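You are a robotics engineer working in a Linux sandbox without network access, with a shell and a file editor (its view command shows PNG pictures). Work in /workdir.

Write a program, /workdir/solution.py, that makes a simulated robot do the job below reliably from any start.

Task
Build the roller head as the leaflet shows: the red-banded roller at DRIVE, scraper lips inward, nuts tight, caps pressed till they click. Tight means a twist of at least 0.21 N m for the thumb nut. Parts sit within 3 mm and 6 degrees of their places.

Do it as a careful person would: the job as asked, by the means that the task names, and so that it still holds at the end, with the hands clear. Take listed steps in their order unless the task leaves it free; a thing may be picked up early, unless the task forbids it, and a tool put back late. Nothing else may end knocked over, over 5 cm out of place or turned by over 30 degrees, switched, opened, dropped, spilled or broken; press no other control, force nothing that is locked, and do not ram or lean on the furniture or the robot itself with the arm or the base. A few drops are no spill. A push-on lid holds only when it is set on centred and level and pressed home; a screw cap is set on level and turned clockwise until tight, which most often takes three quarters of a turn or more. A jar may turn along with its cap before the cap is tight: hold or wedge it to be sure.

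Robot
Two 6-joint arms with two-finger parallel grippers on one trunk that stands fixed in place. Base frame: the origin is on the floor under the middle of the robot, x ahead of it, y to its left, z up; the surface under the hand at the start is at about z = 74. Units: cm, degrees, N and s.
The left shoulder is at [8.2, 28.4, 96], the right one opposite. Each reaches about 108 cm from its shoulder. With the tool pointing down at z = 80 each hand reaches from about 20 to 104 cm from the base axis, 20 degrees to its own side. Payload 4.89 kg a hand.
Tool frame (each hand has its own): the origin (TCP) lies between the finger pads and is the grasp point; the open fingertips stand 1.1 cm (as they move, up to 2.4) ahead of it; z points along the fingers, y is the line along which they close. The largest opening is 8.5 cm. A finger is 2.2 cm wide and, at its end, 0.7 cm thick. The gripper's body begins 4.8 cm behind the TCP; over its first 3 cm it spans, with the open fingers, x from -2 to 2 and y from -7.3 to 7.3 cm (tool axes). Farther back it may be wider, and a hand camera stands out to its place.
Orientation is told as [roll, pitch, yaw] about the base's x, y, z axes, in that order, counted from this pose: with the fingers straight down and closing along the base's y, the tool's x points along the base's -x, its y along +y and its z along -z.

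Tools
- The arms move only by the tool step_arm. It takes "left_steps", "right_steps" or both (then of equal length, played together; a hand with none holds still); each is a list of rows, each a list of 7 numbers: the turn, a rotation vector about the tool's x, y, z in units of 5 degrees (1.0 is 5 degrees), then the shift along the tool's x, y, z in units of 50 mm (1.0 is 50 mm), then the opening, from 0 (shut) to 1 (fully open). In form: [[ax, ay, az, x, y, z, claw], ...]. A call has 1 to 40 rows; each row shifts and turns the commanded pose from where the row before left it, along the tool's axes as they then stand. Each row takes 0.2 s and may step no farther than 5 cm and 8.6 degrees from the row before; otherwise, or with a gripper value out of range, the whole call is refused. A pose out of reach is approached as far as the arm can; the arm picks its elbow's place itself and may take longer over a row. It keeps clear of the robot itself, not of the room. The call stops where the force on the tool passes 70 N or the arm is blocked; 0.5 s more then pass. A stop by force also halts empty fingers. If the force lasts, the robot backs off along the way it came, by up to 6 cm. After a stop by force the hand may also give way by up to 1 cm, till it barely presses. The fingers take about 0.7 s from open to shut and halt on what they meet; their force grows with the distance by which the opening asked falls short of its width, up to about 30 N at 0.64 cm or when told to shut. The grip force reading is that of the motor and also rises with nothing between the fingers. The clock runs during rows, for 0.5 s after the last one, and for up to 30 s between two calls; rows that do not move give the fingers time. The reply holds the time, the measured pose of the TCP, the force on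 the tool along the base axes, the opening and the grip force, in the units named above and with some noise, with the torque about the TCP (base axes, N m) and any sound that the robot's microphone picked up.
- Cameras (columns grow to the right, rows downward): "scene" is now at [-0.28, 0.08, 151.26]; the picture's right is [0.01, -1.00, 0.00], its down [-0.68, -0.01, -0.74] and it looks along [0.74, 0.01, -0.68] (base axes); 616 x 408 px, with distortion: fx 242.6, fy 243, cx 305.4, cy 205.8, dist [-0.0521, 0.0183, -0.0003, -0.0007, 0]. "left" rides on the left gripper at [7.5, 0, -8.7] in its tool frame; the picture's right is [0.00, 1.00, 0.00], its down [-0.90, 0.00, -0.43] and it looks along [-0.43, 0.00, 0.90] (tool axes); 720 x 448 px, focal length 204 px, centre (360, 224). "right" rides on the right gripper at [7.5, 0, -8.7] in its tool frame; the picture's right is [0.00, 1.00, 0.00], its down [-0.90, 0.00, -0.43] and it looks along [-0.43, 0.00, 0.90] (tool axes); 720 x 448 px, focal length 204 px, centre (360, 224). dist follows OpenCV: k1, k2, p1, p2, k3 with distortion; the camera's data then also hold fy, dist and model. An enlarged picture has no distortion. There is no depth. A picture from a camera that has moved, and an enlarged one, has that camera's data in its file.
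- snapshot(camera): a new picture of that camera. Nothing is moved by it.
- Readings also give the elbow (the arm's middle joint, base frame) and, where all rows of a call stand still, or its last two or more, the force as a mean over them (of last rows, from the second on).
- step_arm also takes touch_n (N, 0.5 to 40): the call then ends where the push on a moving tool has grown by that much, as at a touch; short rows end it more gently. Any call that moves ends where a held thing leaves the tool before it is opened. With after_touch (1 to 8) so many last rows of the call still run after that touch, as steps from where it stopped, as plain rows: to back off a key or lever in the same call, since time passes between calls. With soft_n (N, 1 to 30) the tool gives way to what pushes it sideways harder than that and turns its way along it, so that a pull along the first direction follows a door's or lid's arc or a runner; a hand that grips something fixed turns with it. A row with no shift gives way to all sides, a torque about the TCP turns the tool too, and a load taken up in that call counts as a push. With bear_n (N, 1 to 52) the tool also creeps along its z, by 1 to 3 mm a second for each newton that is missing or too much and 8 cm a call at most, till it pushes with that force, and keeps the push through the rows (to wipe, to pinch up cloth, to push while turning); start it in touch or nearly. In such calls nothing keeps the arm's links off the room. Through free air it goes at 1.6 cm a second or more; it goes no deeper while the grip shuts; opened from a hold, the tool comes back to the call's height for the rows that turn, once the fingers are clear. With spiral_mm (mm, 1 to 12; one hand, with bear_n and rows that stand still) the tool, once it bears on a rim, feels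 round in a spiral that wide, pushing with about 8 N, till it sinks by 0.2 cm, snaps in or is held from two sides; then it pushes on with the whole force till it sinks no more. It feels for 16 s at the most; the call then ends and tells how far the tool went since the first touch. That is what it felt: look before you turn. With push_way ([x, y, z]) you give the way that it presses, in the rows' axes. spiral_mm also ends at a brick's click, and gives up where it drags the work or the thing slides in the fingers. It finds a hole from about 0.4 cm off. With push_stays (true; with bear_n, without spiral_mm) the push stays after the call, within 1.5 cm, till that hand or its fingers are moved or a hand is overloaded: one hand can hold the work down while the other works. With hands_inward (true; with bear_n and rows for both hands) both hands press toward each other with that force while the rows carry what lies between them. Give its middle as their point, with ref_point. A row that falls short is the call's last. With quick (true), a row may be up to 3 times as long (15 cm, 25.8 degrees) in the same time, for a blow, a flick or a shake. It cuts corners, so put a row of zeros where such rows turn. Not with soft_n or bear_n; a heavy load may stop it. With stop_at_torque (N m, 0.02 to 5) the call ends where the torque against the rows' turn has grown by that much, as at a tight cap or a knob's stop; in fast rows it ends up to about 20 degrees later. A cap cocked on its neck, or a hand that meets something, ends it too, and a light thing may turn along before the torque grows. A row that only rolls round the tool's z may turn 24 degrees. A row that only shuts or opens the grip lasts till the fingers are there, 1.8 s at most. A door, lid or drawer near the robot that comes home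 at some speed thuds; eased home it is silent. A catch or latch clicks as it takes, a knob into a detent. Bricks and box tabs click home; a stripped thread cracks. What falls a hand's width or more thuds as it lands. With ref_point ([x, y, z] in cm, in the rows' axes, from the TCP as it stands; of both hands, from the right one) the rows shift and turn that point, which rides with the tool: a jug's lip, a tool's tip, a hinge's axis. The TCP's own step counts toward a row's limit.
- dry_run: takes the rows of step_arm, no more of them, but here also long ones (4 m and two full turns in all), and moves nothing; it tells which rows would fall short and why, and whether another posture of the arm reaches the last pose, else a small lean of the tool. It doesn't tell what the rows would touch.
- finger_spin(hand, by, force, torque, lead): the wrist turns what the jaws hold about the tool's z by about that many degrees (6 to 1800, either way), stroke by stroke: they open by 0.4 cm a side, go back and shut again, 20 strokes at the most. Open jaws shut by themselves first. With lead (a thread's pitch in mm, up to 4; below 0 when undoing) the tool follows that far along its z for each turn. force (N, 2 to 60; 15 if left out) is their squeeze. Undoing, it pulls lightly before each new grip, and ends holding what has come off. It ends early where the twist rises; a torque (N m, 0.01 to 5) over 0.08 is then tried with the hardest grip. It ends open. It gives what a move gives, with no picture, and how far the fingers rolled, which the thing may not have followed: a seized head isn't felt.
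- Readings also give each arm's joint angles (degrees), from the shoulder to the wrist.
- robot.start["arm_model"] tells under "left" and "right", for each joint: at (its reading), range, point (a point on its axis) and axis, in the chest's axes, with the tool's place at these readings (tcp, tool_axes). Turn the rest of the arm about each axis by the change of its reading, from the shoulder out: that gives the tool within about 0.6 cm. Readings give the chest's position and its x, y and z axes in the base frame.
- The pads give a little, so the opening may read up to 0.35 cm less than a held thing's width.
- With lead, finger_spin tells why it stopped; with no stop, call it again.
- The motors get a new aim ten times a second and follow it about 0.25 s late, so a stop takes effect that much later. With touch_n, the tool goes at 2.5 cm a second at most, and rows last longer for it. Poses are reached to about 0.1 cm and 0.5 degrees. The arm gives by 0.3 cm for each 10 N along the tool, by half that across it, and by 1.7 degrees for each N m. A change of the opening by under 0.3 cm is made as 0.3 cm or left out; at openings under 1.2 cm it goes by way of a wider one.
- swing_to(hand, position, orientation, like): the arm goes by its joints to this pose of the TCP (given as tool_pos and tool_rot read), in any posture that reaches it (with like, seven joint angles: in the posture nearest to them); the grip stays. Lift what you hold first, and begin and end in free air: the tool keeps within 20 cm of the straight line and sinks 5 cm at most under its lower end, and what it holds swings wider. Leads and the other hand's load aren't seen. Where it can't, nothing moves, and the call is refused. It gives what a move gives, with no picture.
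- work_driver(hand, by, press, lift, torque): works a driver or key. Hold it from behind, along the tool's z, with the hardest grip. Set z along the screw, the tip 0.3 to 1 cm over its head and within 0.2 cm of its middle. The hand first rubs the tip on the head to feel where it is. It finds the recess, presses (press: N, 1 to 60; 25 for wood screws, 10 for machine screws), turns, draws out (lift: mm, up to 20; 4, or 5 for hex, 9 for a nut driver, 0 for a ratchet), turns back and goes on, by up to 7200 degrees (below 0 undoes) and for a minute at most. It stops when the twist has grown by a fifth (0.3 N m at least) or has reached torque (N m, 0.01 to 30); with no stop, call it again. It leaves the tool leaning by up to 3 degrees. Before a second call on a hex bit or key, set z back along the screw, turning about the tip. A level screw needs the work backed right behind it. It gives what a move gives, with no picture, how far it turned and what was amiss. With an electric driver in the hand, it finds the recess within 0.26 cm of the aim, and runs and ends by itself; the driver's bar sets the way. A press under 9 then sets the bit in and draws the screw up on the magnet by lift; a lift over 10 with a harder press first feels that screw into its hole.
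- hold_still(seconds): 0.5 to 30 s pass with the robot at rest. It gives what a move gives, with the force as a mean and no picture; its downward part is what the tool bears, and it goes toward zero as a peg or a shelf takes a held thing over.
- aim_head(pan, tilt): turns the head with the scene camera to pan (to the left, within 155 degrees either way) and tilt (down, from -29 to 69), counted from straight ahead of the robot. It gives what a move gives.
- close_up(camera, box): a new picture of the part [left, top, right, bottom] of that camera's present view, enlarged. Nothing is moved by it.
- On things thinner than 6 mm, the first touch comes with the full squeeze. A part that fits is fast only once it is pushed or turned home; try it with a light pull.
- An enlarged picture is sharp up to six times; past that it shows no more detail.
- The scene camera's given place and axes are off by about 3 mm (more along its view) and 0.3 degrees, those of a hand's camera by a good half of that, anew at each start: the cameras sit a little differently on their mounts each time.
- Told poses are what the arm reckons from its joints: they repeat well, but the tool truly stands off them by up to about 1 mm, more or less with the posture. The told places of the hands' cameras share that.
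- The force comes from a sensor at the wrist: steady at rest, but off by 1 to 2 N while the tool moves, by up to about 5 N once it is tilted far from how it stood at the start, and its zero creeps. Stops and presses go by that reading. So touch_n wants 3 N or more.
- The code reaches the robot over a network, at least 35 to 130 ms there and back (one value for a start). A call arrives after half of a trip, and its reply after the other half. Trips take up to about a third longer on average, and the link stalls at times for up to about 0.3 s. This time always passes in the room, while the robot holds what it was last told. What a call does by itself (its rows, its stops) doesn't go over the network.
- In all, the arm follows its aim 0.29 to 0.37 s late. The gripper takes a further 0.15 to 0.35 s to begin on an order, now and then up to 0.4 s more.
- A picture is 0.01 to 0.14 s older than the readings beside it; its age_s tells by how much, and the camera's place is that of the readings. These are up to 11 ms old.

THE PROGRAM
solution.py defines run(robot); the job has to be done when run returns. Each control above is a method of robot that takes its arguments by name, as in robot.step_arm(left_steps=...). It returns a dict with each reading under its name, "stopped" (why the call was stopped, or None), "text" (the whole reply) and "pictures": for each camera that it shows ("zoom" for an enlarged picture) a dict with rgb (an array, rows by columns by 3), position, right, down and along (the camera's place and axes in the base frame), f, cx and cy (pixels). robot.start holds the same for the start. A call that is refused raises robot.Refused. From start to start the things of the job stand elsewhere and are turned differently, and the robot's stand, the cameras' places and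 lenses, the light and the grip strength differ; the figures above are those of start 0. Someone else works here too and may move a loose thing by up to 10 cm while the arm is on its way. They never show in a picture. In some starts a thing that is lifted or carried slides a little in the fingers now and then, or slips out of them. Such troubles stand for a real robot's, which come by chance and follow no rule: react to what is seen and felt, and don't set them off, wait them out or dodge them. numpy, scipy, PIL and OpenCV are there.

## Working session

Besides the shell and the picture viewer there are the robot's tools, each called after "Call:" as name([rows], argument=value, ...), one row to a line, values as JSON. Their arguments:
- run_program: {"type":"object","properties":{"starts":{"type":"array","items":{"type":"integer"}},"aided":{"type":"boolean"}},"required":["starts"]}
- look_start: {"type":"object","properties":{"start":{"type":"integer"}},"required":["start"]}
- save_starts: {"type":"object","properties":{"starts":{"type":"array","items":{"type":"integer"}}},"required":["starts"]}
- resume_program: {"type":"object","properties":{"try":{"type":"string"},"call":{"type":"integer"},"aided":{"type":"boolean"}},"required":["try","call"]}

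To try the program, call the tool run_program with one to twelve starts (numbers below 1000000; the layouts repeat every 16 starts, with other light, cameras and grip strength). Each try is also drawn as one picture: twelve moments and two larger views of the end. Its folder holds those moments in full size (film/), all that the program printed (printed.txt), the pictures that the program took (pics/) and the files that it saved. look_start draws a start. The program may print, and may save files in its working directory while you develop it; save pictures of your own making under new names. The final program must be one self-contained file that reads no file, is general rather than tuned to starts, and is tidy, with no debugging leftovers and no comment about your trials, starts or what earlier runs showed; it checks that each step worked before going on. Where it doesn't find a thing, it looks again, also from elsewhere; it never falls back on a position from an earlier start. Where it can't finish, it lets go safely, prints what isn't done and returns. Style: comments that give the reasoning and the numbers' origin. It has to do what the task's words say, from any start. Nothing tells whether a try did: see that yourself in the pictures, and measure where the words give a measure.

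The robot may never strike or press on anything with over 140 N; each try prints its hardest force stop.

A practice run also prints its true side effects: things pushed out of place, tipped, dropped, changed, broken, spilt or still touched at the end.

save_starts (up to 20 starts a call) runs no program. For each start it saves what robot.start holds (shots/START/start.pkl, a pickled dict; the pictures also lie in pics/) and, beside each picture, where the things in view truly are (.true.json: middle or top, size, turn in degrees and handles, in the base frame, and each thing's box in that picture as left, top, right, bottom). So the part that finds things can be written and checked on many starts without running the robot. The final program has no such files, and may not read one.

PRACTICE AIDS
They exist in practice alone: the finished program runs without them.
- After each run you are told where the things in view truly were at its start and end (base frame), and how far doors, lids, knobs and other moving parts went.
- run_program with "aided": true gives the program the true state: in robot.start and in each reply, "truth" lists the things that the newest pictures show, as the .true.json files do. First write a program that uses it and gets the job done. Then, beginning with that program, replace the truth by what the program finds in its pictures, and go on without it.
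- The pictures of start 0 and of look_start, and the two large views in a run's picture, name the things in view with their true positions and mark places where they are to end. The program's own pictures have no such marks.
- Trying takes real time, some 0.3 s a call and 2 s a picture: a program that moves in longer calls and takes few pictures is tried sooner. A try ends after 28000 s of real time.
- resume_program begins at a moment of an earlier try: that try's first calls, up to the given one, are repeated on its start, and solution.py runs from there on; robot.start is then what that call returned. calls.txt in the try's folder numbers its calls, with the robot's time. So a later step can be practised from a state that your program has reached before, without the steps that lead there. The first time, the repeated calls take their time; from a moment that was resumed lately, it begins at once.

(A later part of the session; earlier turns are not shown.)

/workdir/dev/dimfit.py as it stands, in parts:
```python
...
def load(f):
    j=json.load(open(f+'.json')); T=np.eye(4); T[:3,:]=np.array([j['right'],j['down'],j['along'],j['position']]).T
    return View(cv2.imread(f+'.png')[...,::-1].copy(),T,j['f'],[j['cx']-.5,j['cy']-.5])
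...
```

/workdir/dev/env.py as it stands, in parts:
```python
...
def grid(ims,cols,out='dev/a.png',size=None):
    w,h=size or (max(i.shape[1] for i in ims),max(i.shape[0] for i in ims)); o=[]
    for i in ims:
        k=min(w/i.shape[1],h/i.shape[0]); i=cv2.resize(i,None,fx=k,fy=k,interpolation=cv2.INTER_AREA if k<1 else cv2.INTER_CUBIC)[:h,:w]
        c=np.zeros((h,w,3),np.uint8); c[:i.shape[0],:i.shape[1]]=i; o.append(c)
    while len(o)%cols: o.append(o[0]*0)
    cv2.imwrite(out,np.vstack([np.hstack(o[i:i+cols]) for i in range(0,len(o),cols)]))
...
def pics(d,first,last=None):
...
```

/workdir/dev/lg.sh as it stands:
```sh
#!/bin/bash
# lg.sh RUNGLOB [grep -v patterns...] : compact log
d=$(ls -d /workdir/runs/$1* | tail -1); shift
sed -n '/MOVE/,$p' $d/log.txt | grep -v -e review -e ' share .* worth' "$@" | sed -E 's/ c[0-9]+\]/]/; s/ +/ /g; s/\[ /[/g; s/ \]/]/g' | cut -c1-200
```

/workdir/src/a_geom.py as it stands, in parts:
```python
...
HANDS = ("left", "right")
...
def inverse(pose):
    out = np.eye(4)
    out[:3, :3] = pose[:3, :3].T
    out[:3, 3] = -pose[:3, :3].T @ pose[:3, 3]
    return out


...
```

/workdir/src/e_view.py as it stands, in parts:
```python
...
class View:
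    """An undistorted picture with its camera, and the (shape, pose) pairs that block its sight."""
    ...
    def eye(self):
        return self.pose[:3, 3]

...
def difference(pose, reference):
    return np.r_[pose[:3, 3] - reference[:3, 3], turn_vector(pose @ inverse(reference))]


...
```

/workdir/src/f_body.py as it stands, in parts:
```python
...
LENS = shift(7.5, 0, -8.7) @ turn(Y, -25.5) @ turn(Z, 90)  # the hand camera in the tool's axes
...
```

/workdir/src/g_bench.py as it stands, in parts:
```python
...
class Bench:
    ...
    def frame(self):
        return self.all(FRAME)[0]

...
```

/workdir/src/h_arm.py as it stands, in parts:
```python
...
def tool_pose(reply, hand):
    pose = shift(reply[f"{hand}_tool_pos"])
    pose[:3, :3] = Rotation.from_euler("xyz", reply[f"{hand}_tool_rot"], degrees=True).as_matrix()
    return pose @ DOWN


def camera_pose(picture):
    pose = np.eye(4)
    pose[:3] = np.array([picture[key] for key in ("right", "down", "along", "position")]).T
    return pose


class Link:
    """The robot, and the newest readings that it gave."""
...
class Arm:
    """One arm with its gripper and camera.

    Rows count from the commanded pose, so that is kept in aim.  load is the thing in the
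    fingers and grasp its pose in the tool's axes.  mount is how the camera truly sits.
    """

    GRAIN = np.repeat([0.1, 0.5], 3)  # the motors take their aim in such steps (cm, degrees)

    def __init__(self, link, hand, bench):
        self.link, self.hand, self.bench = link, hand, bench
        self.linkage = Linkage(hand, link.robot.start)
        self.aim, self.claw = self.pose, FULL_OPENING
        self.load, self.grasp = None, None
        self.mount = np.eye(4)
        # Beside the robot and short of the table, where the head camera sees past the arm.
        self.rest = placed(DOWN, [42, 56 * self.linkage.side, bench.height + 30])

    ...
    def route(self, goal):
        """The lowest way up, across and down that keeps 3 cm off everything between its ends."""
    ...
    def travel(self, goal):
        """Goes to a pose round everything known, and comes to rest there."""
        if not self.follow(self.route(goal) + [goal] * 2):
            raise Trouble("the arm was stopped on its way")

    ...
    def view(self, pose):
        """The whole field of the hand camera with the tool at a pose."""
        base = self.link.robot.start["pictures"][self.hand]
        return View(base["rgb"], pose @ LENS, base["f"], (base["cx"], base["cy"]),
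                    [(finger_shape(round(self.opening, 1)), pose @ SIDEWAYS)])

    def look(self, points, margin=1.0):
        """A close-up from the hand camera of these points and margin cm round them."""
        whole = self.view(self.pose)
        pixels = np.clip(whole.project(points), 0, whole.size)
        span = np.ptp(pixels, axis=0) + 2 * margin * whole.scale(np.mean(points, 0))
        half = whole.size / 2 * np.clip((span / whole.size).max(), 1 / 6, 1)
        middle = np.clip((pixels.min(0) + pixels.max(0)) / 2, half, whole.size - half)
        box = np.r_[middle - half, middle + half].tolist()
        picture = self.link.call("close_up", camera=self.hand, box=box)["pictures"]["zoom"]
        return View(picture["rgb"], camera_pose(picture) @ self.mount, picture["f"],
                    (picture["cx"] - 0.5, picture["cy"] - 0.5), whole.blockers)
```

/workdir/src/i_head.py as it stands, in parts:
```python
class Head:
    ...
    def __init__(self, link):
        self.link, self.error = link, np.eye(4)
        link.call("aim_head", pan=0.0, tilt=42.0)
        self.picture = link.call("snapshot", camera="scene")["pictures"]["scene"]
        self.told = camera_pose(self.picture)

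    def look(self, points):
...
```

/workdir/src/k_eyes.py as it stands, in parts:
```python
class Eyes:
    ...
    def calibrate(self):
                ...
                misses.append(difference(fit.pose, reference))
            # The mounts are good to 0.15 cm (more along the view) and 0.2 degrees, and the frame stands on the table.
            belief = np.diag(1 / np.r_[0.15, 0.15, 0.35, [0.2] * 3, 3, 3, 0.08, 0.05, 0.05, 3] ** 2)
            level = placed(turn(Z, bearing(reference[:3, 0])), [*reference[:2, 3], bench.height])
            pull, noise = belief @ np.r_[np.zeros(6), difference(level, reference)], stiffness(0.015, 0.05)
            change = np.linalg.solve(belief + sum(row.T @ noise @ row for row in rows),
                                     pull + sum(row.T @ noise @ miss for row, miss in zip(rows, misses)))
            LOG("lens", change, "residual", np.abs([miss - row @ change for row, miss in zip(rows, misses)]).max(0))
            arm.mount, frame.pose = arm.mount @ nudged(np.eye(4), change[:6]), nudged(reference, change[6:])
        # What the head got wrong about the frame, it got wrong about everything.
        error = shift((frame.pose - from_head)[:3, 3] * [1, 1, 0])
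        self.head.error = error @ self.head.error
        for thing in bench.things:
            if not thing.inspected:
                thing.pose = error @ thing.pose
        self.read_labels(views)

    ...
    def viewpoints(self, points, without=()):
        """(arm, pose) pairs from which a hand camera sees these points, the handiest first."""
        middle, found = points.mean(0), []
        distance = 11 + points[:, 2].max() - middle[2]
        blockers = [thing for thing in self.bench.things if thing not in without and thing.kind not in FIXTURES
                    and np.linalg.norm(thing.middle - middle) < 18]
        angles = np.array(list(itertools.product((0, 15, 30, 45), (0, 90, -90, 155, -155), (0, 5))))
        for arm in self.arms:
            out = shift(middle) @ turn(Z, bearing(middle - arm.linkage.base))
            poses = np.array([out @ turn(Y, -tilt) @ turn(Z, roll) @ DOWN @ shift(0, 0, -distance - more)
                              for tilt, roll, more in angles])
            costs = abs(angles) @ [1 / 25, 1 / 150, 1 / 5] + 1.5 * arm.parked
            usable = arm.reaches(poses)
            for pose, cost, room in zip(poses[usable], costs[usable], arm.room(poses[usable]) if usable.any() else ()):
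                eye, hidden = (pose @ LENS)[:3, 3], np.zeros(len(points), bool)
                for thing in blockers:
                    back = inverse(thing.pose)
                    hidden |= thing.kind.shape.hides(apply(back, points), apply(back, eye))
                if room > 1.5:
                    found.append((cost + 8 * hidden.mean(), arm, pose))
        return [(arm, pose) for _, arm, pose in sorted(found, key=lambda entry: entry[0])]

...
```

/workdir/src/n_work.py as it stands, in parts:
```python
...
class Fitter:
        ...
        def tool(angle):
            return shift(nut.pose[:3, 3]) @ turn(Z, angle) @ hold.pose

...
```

Call:
resume_program(try="runs/015_start0", call=591)

```text
start 0: the program ran to its end; ended at 1325 s after 193 calls; force stops 0; side effects: head cap0 is still touched; picture: runs/017_start0/film.png
truly, at the start (base frame, cm): roller head frame middle [83.6, 3.6, 81.3], turned -92.0 degrees; bronze bush middle [74.9, 47.8, 74.9], turned -94.0 degrees; bronze bush middle [76.9, 16.8, 74.9], turned -173.0 degrees; bronze bush middle [78.1, 38.8, 75.7], turned 80.0 degrees; bronze bush middle [69.4, 28.9, 74.9], turned -98.0 degrees; idle roller middle [90.1, 44.8, 82.3], turned 27.0 degrees; roller scraper middle [84.2, 39.6, 79.6], turned -90.0 degrees; nylon gear middle [70.9, 4.6, 74.7], turned 125.0 degrees; drive roller middle [101.7, 35.9, 82.2], turned 124.0 degrees; roller scraper middle [83.8, 34.2, 79.6], turned 28.0 degrees; nylon gear middle [85.2, -25.8, 75.5], turned -80.0 degrees; bearing plate middle [93.7, -24.5, 76.3], turned -90.0 degrees; chain sprocket middle [83.8, -44.3, 74.7], turned 35.0 degrees; thumb nut middle [78.7, -14.6, 75.6], turned -32.0 degrees; green shaft cap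 middle [68.8, -24.3, 74.7], turned 66.0 degrees; thumb nut middle [75.5, -5.0, 74.8], turned 2.0 degrees
truly, at the end (base frame, cm): roller head frame middle [83.6, 3.6, 81.3], turned -92.0 degrees; bronze bush middle [83.5, 1.1, 87.1], turned 175.0 degrees; bronze bush middle [83.6, 6.3, 87.1], turned 17.0 degrees; idle roller middle [83.6, 6.3, 82.9], turned -49.0 degrees; roller scraper middle [83.3, -3.5, 81.0], turned 88.0 degrees; nylon gear middle [83.6, 6.3, 88.7], turned 42.0 degrees; drive roller middle [83.5, 1.1, 83.6], turned 103.0 degrees; roller scraper middle [83.9, 10.8, 81.0], turned -92.0 degrees; nylon gear middle [83.5, 1.1, 88.7], turned 8.0 degrees; bearing plate middle [83.6, 3.7, 86.7], turned -92.0 degrees; chain sprocket middle [83.5, 1.1, 90.1], turned 103.0 degrees; thumb nut middle [83.3, -4.4, 88.0], turned -117.0 degrees; green shaft cap middle [83.6, 6.3, 90.2], turned 13.0 degrees; thumb nut middle [83.9, 11.6, 88.0], turned -38.0 degrees; red shaft cap middle [83.5, 1.1, 91.6], turned 167.0 degrees; purple parts board middle [85.7, 33.5, 75.3], turned -90.0 degrees
CRASH     ~~~~~~~~~~^^^^^^^^^^^
  File "solution.py", line 2060, in press
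    self.check_grasp(arm)
    ~~~~~~~~~~~~~~~~^^^^^
  File "solution.py", line 1968, in check_grasp
    raise Trouble(f"the {thing.kind.name} has shifted in the fingers")
<run_path>.Trouble: the green cap has shifted in the fingers
```

```bash
cd /workdir && dev/lg.sh 017 -e 'grasp middle' -e settle -e lifted -e None$ -e CHECK -e '^ ' | cut -c1-150 | sed 's/measure //; s/ mm.deg//' | head -90
```

```text
[592 t1079] MOVE gear left gear at the IDLE end 1.1 lean 0
[595 t1086] gear score 0.92 share 1.00 [0.21 0. -0.18 -0.01 0.02 -0.01]
[601 t1096] gripped 5.72 5.75 [-0.6 0.75 0.54] 29.1
[603 t1098] gear score 0.89 share 0.97 [-0.01 0.3 -0.1 -0.07 -0.04 0.12]
[607 t1103] gear score 0.77 share 0.97 [-0.56 0.14 -0.25 0.11 -0.03 0.05]
[607 t1103] frame score 0.79 share 0.14 [-0.82 -0.06 0.03 0.01 -0.01 0.17]
[607 t1103] idle roller score 0.67 share 0.24 [-0.01 -0.12 0.02 0.15 -0.17 -0.03]
[609 t1105] gear score 0.76 share 0.97 [-0.32 -0.16 0.28 0.08 -0.19 0.04]
[612 t1111] lowered True [0.08 0.43 0.39 0.02 -0.12 -0.04] [-1.66 0.35 6.17] [-0.05 -0.02 0.01]
[615 t1114] gear score 0.80 share 0.98 [-0.1 0.17 0.33 0.05 0.05 -0.09]
[616 t1115] MOVE gear right gear at the DRIVE end 2.9 lean 10
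[620 t1126] gear score 0.89 share 1.00 [0.21 -0.13 -0.46 0.01 0.01 -0.01]
[625 t1134] gripped 5.72 5.75 [-0.39 -0.05 0.69] 29.6
[627 t1136] gear score 0.86 share 0.98 [0.69 0.87 -0.01 0.07 -0.03 0.05]
[631 t1140] gear score 0.89 share 0.97 [1.61 -0.03 0.08 -0. 0.01 -0.01]
[631 t1140] frame score 0.96 share 0.22 [0.81 -0.21 0.2 -0.06 0. -0.06]
[631 t1140] drive roller score 0.74 share 0.22 [-0.12 0.22 -0.02 -0.04 -0.07 -0.62]
[633 t1142] gear score 0.88 share 0.97 [0.18 0.33 -0.01 0.01 0.01 0.01]
[635 t1146] mesh -4.603934670499655
[637 t1150] lowered True [0.4 -0.3 -3.07 -0.04 0.3 0.28] [0.37 0.06 0.26] [-0.09 0.05 0.02]
[641 t1155] lowered True [0.18 -0.37 -0.37 0.17 0.21 0.18] [-0.1 1.83 4.24] [-0.03 0.05 0.03]
[644 t1158] gear score 0.88 share 0.91 [-0.02 0.01 -0.4 0.13 0.16 0.27]
[645 t1159] MOVE sprocket right sprocket at the DRIVE end 1.2 lean 10
[648 t1165] sprocket score 0.81 share 1.00 [0.09 -0.11 -0.08 0.1 -0. -0.01]
[654 t1175] gripped 2.36 2.4 [-0.17 0.01 0.44] 29.3
[656 t1177] sprocket score 0.71 share 0.65 [1.07 0.76 -0.52 0.07 -0.16 0.54]
[660 t1181] sprocket score 0.76 share 0.63 [0.82 -0.26 0.18 -0.03 -0.11 -0.06]
[660 t1181] frame score 0.84 share 0.24 [-0. 0.53 0. -0.01 -0.26 0.14]
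[660 t1181] drive roller score 0.62 share 0.13 [-0. 0.05 -0.08 0.14 0.24 4.85]
[662 t1183] sprocket score 0.78 share 0.61 [0.49 -0.1 -0.2 -0.14 -0.03 -0.2]
[666 t1191] lowered True [0.7 0.03 -0.29 0.15 -0.03 0.27] [-0.33 -0.17 5.65] [-0.07 -0.02 0.01]
[669 t1194] sprocket score 0.84 share 0.98 [0.15 -0.13 0.26 -0.09 0.1 0.41]
[670 t1195] MOVE red cap right red cap at the DRIVE end 1.8 lean 10
[673 t1199] red cap score 0.86 share 1.00 [0.52 -0.16 -0.62 -0.03 -0.67 0.]
[679 t1208] gripped 1.8 1.8 [-0.55 0.1 0.53] 30.1
[681 t1210] red cap score 0.72 share 0.81 [0.81 1.04 -0.36 0.16 -0.35 0.]
[685 t1214] red cap score 0.75 share 0.71 [0.98 -0.3 0.1 -0.35 -0.23 -0.]
[685 t1214] frame score 0.98 share 0.18 [-0.03 -0.48 -0.13 -0. -0. -0.09]
[685 t1214] drive roller score 0.65 share 0.08 [0.03 0.04 0.01 -0.02 0.12 -0.18]
[687 t1216] red cap score 0.75 share 0.71 [-0.24 0.05 0.08 0.07 0.06 -0.]
[691 t1221] press 1.2 [0.21 0.08 11.88] [-0.24 -0.03 0.02] []
[693 t1223] press 1.05 [0.11 -0.12 9.88] [-0.13 -0.42 0.12] []
[695 t1225] press 0.9 [0.01 -0.12 9.08] [-0.08 -0.35 0.33] []
[697 t1227] press 0.75 [0.41 0.28 6.88] [0.75 0.9 0.97] []
[699 t1229] press 0.6 [0.11 0.28 5.88] [0.07 0.45 -0.06] []
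[701 t1231] press 0.45 [0.41 0.58 4.08] [0.18 0.23 0.2] []
[703 t1233] press 0.3 [0.41 0.48 3.28] [-0.02 -0.18 0.2] []
[705 t1235] press 0.15 [0.41 0.58 1.68] [0.01 -0.09 1.96] []
[707 t1237] press 0.0 [0.31 0.38 1.58] [0.19 0.26 4.4] []
[709 t1239] press -0.15 [0.31 0.48 1.58] [0.02 0.01 6.03] []
[711 t1241] press -0.3 [0.31 0.48 1.38] [-0.17 -0.16 9.16] []
[713 t1243] press -0.45 [0.31 0.18 0.58] [0.65 2.49 9.23] ['heard: snapt: 1243.2']
[715 t1245] press -0.6 [0.31 0.18 0.58] [-0.03 2.19 12.32] []
[717 t1247] press -0.75 [0.11 0.18 0.58] [1.72 2.33 13.24] []
[719 t1249] press -0.9 [0.31 0.18 0.48] [-0.7 1.81 16.7] []
[721 t1251] press -1.05 [0.11 0.08 0.08] [0.78 1.84 17.27] []
[723 t1253] press -1.2 [0.11 0.38 -1.62] [0.57 1.95 17.5] []
[724 t1253] red cap score 0.78 share 0.70 [0.04 -0.11 2.48 0.36 -0.26 0.]
[728 t1258] red cap score 0.90 share 1.00 [0.74 0.65 0.87 0.26 -0.63 -0.]
[732 t1263] MOVE green cap left green cap at the IDLE end 2.3 lean 10
[736 t1275] green cap score 0.79 share 1.00 [0.4 -0.2 -0.42 -0.18 -0.72 0.]
[740 t1281] gripped 1.76 1.8 [-0.54 0.33 -0.18] 29.5
[742 t1283] green cap score 0.75 share 0.70 [0.09 0.3 -0.09 -0.06 -0.28 0.]
[746 t1287] green cap score 0.73 share 0.70 [-0.43 -0.38 0.07 0.3 0.05 0.]
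[746 t1287] frame score 0.96 share 0.20 [-0.98 0.13 0.7 0.03 -0.01 0.03]
[746 t1287] idle roller score 0.65 share 0.07 [0.04 0.03 -0.05 -0.08 0.2 -0.11]
[748 t1289] green cap score 0.74 share 0.69 [0.07 -0.02 -0.37 -0.13 -0.01 -0.]
[751 t1294] press 1.2 [-0.31 0.17 10.94] [0.35 0.04 0.13] []
[753 t1296] press 1.05 [-0.21 -0.03 10.14] [0.17 0.11 0.3] []
[755 t1298] press 0.9 [-0.21 0.07 8.14] [0.11 0.17 0.47] []
[757 t1299] press 0.75 [-0.31 -0.03 7.44] [0.23 -0.11 1.03] []
[759 t1301] press 0.6 [-0.01 0.17 5.24] [0.02 0.04 0.17] []
[761 t1303] press 0.45 [-0.01 -0.03 4.24] [-0.31 0.19 0.09] []
[763 t1305] press 0.3 [-0.21 -0.33 2.24] [-0.21 0.16 0.08] []
[765 t1307] press 0.15 [-0.11 0.57 1.14] [-0.19 -0.31 1.17] []
[767 t1309] press 0.0 [-0.41 0.37 0.94] [-0.09 -0.46 3.7] []
[769 t1311] press -0.15 [-0.11 0.17 0.84] [-0.19 -0.47 5.39] []
[771 t1313] press -0.3 [-0.61 -0.03 0.74] [0.45 -0.44 8.85] []
[773 t1315] press -0.45 [-0.11 -0.13 -0.16] [-0.23 -0.42 8.88] ['heard: snapt: 1315.3']
[775 t1317] press -0.6 [-0.01 -0.03 -0.26] [-0.24 -0.51 12.06] []
[777 t1319] press -0.75 [-0.61 -0.03 -0.36] [0.34 -1.32 13.71] []
[779 t1321] press -0.9 [-0.51 -0.03 -0.56] [0.64 -1.63 17.41] []
[781 t1323] press -1.05 [-0.21 0.17 -2.06] [0.67 -1.19 17.29] []
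[783 t1325] press -1.2 [-0.61 -0.03 -3.16] [0.82 -0.84 17.83] []
[784 t1325] green cap score 0.35 share 0.47 [3.4 -5.8 -2.92 10.54 3.58 0.13]
[784 t1325] Traceback (most recent call last):
<run_path>.Trouble: the green cap has shifted in the fingers

[784 t1325] end
```

```bash
cd /workdir && cat > dev/t6.py <<'E'
exec(open('dev/env.py').read())
st=pickle.load(open('shots/0/start.pkl','rb'))
told={h:inverse(tool_pose(st,h))@camera_pose(st['pictures'][h]) for h in HANDS}
f=open(glob.glob('runs/017*')[0]+'/rec.pkl','rb'); last=None
while True:
    try: name,kw,r,n=pickle.load(f)
    except EOFError: break
    if 't' in r: last=r; lk=kw
    if name=='close_up' and kw['camera'] in HANDS and 615<n<690:
        h=kw['camera']; print(n,h,difference(camera_pose(r['pictures']['zoom'])@inverse(told[h]),tool_pose(last,h))*[10,10,10,1,1,1],len(lk.get(h+'_steps',[])))
    if 'heard' in r['text']: print({k:v for k,v in r.items() if 'heard' in k}, r['text'][:80].encode())
E
python dev/t6.py
```

```text
619 right [0.06 0.5  0.31 0.   0.03 0.05] 20
620 right [-0.04  0.42  0.3   0.01  0.04  0.05] 20
627 right [-0.15  0.46  0.02 -0.    0.03  0.03] 7
629 right [ 1.18 -0.17 -0.05 -0.01 -0.02  0.01] 17
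630 right [ 1.18 -0.17  0.05 -0.01 -0.02  0.01] 17
631 right [ 1.18 -0.17  0.05 -0.01 -0.02  0.01] 17
633 right [ 1.36  0.16  0.05 -0.01  0.    0.02] 5
644 right [ 1.05 -0.1  -0.02 -0.04  0.02  0.03] 4
647 right [-0.28  0.88  0.16 -0.04 -0.01  0.02] 18
648 right [-0.28  0.9   0.15 -0.03 -0.01  0.03] 18
656 right [-0.09  0.71  0.05 -0.02 -0.01  0.02] 7
658 right [ 0.2   0.05  0.04 -0.03 -0.03  0.02] 16
659 right [ 0.2   0.05  0.14 -0.03 -0.03  0.02] 16
660 right [ 0.2   0.05  0.14 -0.03 -0.03  0.02] 16
662 right [ 0.67  0.01 -0.05 -0.01  0.   -0.02] 5
669 right [ 0.26 -0.    0.51 -0.11  0.02 -0.  ] 4
672 right [-0.04  0.48 -0.01  0.04  0.01  0.03] 16
673 right [-0.03  0.49 -0.02  0.04  0.01  0.03] 16
681 right [-0.17  0.26 -0.1  -0.02  0.02 -0.02] 7
683 right [ 0.8  -0.17 -0.12 -0.03 -0.05 -0.04] 16
684 right [ 0.7  -0.17 -0.02 -0.03 -0.05 -0.04] 16
685 right [ 0.69 -0.07 -0.12 -0.03 -0.04 -0.04] 16
687 right [ 0.47 -0.08 -0.01 -0.02  0.01  0.03] 3
{'heard': 'snap'} b't: 1242.1\nleft_tool_pos: [42.15, 56.1, 104.01]\nleft_tool_rot: [0.0, 0.3, -0.3]\nl'
{'heard': 'snap'} b't: 1314.2\nleft_tool_pos: [83.42, 6.77, 92.32]\nleft_tool_rot: [0.0, -10.3, -61.9]'
```

```bash
cd /workdir && cat > dev/t6.py <<'E'
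exec(open('dev/env.py').read())
st=pickle.load(open('shots/0/start.pkl','rb'))
told={h:inverse(tool_pose(st,h))@camera_pose(st['pictures'][h]) for h in HANDS}
print([told[h][:3,3] for h in HANDS])
R=[]
f=open(glob.glob('runs/017*')[0]+'/rec.pkl','rb')
while True:
    try: R.append(pickle.load(f))
    except EOFError: break
print({n for n,k,r,i in R if r['pictures']})
last=None
for j,(name,kw,r,n) in enumerate(R):
    if 't' in r: last=r; lk=kw
    if name=='close_up' and kw['camera'] in HANDS and R[j-1][0]!='close_up':
        h=kw['camera']; T=tool_pose(last,h); P=camera_pose(r['pictures']['zoom'])
        print(n,h[0],'base',difference(P@inverse(told[h]),T)[:3]*10,'tool',((inverse(T)@P)[:3,3]-told[h][:3,3])*10,last[h+'_tool_rot'],np.round(last[h+'_tool_pos']))
E
python dev/t6.py | head -32
```

```text
[array([ 7.58,  0.  , -8.79]), array([ 7.46,  0.08, -8.65])]
{'close_up'}
594 l base [0.14 0.31 0.06] tool [-0.19  0.35 -0.1 ] [0.0, 0.0, 1.4] [71.  5. 80.]
603 l base [0.17 0.39 0.07] tool [-0.2   0.49 -0.1 ] [0.0, 0.0, 0.9] [71.  5. 79.]
605 l base [-0.06 -0.02 -0.16] tool [-0.12 -0.14  0.07] [-0.1, -0.1, -80.5] [82.  5. 95.]
609 l base [-0.53 -0.2   0.12] tool [-0.23 -0.82 -0.23] [-0.2, -0.1, -80.5] [84.  6. 94.]
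615 l base [-0.27 -0.42 -0.07] tool [-0.48 -0.4  -0.03] [-0.1, -0.1, -80.5] [84.  6. 93.]
619 r base [0.06 0.5  0.31] tool [ 0.04  0.42 -0.37] [0.0, -9.8, -22.9] [ 84. -25.  81.]
627 r base [-0.15  0.46  0.02] tool [ 0.28  0.33 -0.11] [0.0, -9.8, -23.4] [ 85. -26.  80.]
629 r base [ 1.18 -0.17 -0.05] tool [-0.25 -1.16  0.08] [0.1, -10.0, 69.1] [86.  1. 96.]
633 r base [1.36 0.16 0.05] tool [-0.65 -1.24  0.04] [0.1, -10.0, 68.6] [83.  1. 95.]
644 r base [ 1.05 -0.1  -0.02] tool [-0.43 -1.04  0.03] [-0.3, -9.4, 63.9] [83.  0. 93.]
647 r base [-0.28  0.88  0.16] tool [ 0.79  0.49 -0.26] [-0.2, -9.9, -39.2] [ 83. -44.  81.]
656 r base [-0.09  0.71  0.05] tool [ 0.53  0.46 -0.11] [-0.2, -9.9, -39.2] [ 84. -44.  80.]
658 r base [0.2  0.05 0.04] tool [-0.17 -0.01  0.01] [-0.6, -9.7, 22.3] [86.  1. 97.]
662 r base [ 0.67  0.01 -0.05] tool [-0.59 -0.27  0.14] [-0.6, -9.6, 27.3] [83.  1. 96.]
669 r base [ 0.26 -0.    0.51] tool [-0.41 -0.01 -0.55] [-0.1, -9.9, 27.7] [82.  1. 95.]
672 r base [-0.04  0.48 -0.01] tool [ 0.13  0.38 -0.03] [0.2, -9.9, -14.9] [ 77. -42.  80.]
681 r base [-0.17  0.26 -0.1 ] tool [0.23 0.26 0.03] [0.0, -11.0, -14.8] [ 78. -42.  80.]
683 r base [ 0.8  -0.17 -0.12] tool [-0.55 -0.4   0.26] [-0.5, -10.3, 27.4] [86.  1. 97.]
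687 r base [ 0.47 -0.08 -0.01] tool [-0.4  -0.3   0.05] [-0.3, -9.9, 27.3] [83.  1. 96.]
724 r base [ 0.57 -0.17  0.2 ] tool [-0.45 -0.43 -0.12] [-0.3, -10.6, 27.3] [83.  1. 94.]
728 r base [0.53 0.2  0.12] tool [-0.62 -0.06 -0.07] [-0.2, -10.2, 27.3] [83.  1. 97.]
731 r base [0.49 0.2  0.39] tool [-0.53  0.06 -0.41] [-0.3, 0.0, 16.2] [ 69. -24.  86.]
735 l base [0.55 0.2  0.3 ] tool [-0.53  0.35 -0.22] [0.1, -10.2, -15.2] [ 68. -24.  80.]
742 l base [0.18 0.29 0.07] tool [-0.1   0.3  -0.04] [-0.3, -10.8, -15.1] [ 68. -24.  80.]
744 l base [-0.15 -0.12  0.38] tool [-0.21 -0.32 -0.47] [-0.2, -10.0, -61.9] [86.  7. 95.]
748 l base [-0.08 -0.21 -0.04] tool [-0.12 -0.28  0.08] [-0.2, -9.9, -61.9] [83.  7. 94.]
784 l base [ 0.21 -0.27 -0.01] tool [-0.41  0.04 -0.01] [0.2, -10.5, -61.9] [83.  7. 92.]
```

```bash
cd /workdir && python - <<'E'
p='src/h_arm.py'; s=open(p).read()
s=s.replace('''def camera_pose(picture):
    pose = np.eye(4)
    pose[:3] = np.array([picture[key] for key in ("right", "down", "along", "position")]).T
    return pose


''','')
s=s.replace("  mount is how the camera truly sits.","")
s=s.replace("        self.mount = np.eye(4)\n","        self.lens = LENS\n")
s=s.replace('return View(base["rgb"], pose @ LENS,','return View(base["rgb"], pose @ self.lens,')
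s=s.replace('camera_pose(picture) @ self.mount, picture["f"]','whole.pose, picture["f"]')
s=s.replace("self.route(goal) + [goal] * 2","self.route(goal) + [goal] * 3")
open(p,'w').write(s)
p='src/i_head.py'; s=open(p).read()
s=s.replace('''        self.told = camera_pose(self.picture)
''','''        self.told = np.eye(4)
        self.told[:3] = np.array([self.picture[key] for key in ("right", "down", "along", "position")]).T
''')
open(p,'w').write(s)
p='src/k_eyes.py'; s=open(p).read()
s=s.replace("arm.mount, frame.pose = arm.mount @ nudged","arm.lens, frame.pose = arm.lens @ nudged").replace("(pose @ LENS)","(pose @ arm.lens)")
open(p,'w').write(s)
E
```

```text
(no output)
```

```bash
cd /workdir && cat runs/014*/printed.txt | head -5 | cut -c1-200; tail -5 runs/014*/calls.txt; ls runs/014*/ runs/014*/film; python - <<'E'
exec(open('dev/env.py').read())
grid(pics('014',316,319)+pics('015',264,269),3,size=(450,280))
E
grep -n -e '^\[26[4-9]' runs/015*/log.txt | cut -c1-160
```

```text
CRASH n
    F.fill([s for s in step if not s.part])
    ~~~~~~^^^^^^^^^^^^^^^^^^^^^^^^^^^^^^^^^
  File "solution.py", line 2000, in fill
    self.pick(move)
314 543.5 s step_arm
315 543.5 s close_up
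316 549.1 s step_arm
317 557.1 s step_arm
318 557.1 s close_up
runs/014_start0/:
calls.txt
film
film.png
log.txt
pics
printed.txt
rec.pkl
solution.py

runs/014_start0/film:
00_0s.png
01_38s.png
02_70s.png
03_95s.png
04_119s.png
05_154s.png
06_182s.png
07_227s.png
08_294s.png
09_369s.png
10_456s.png
11_557s.png
20:[264 t444 c3]     measure nut score 0.60 share 1.00 mm/deg [-0.53  0.61 -1.12  0.49  0.28  0.  ]
21:[264 t444 c3] MOVE nut right nut at the DRIVE end 0.8 lean 0
22:[267 t454 c3]     review gear [ 85.25 -25.69  75.38] tilt 0 yaw 10 score 0.88 share 0.87 colour 0.82 worth 21.5 moved [-0.11  0.09  0.03]
23:[267 t454 c3]     review nut [ 78.75 -14.54  75.78] tilt 0 yaw 0 score 0.76 share 1.00 colour 0.91 worth 10.6 moved [ 0.16 -0.07  0.01]
24:[268 t454 c3]     measure nut score 0.79 share 1.00 mm/deg [-0.11 -0.07 -0.52 -0.04  0.64 -0.  ]
25:[269 t456 c3]       settle [ 0.91  0.44  1.47 -0.31  0.01  0.46]
```

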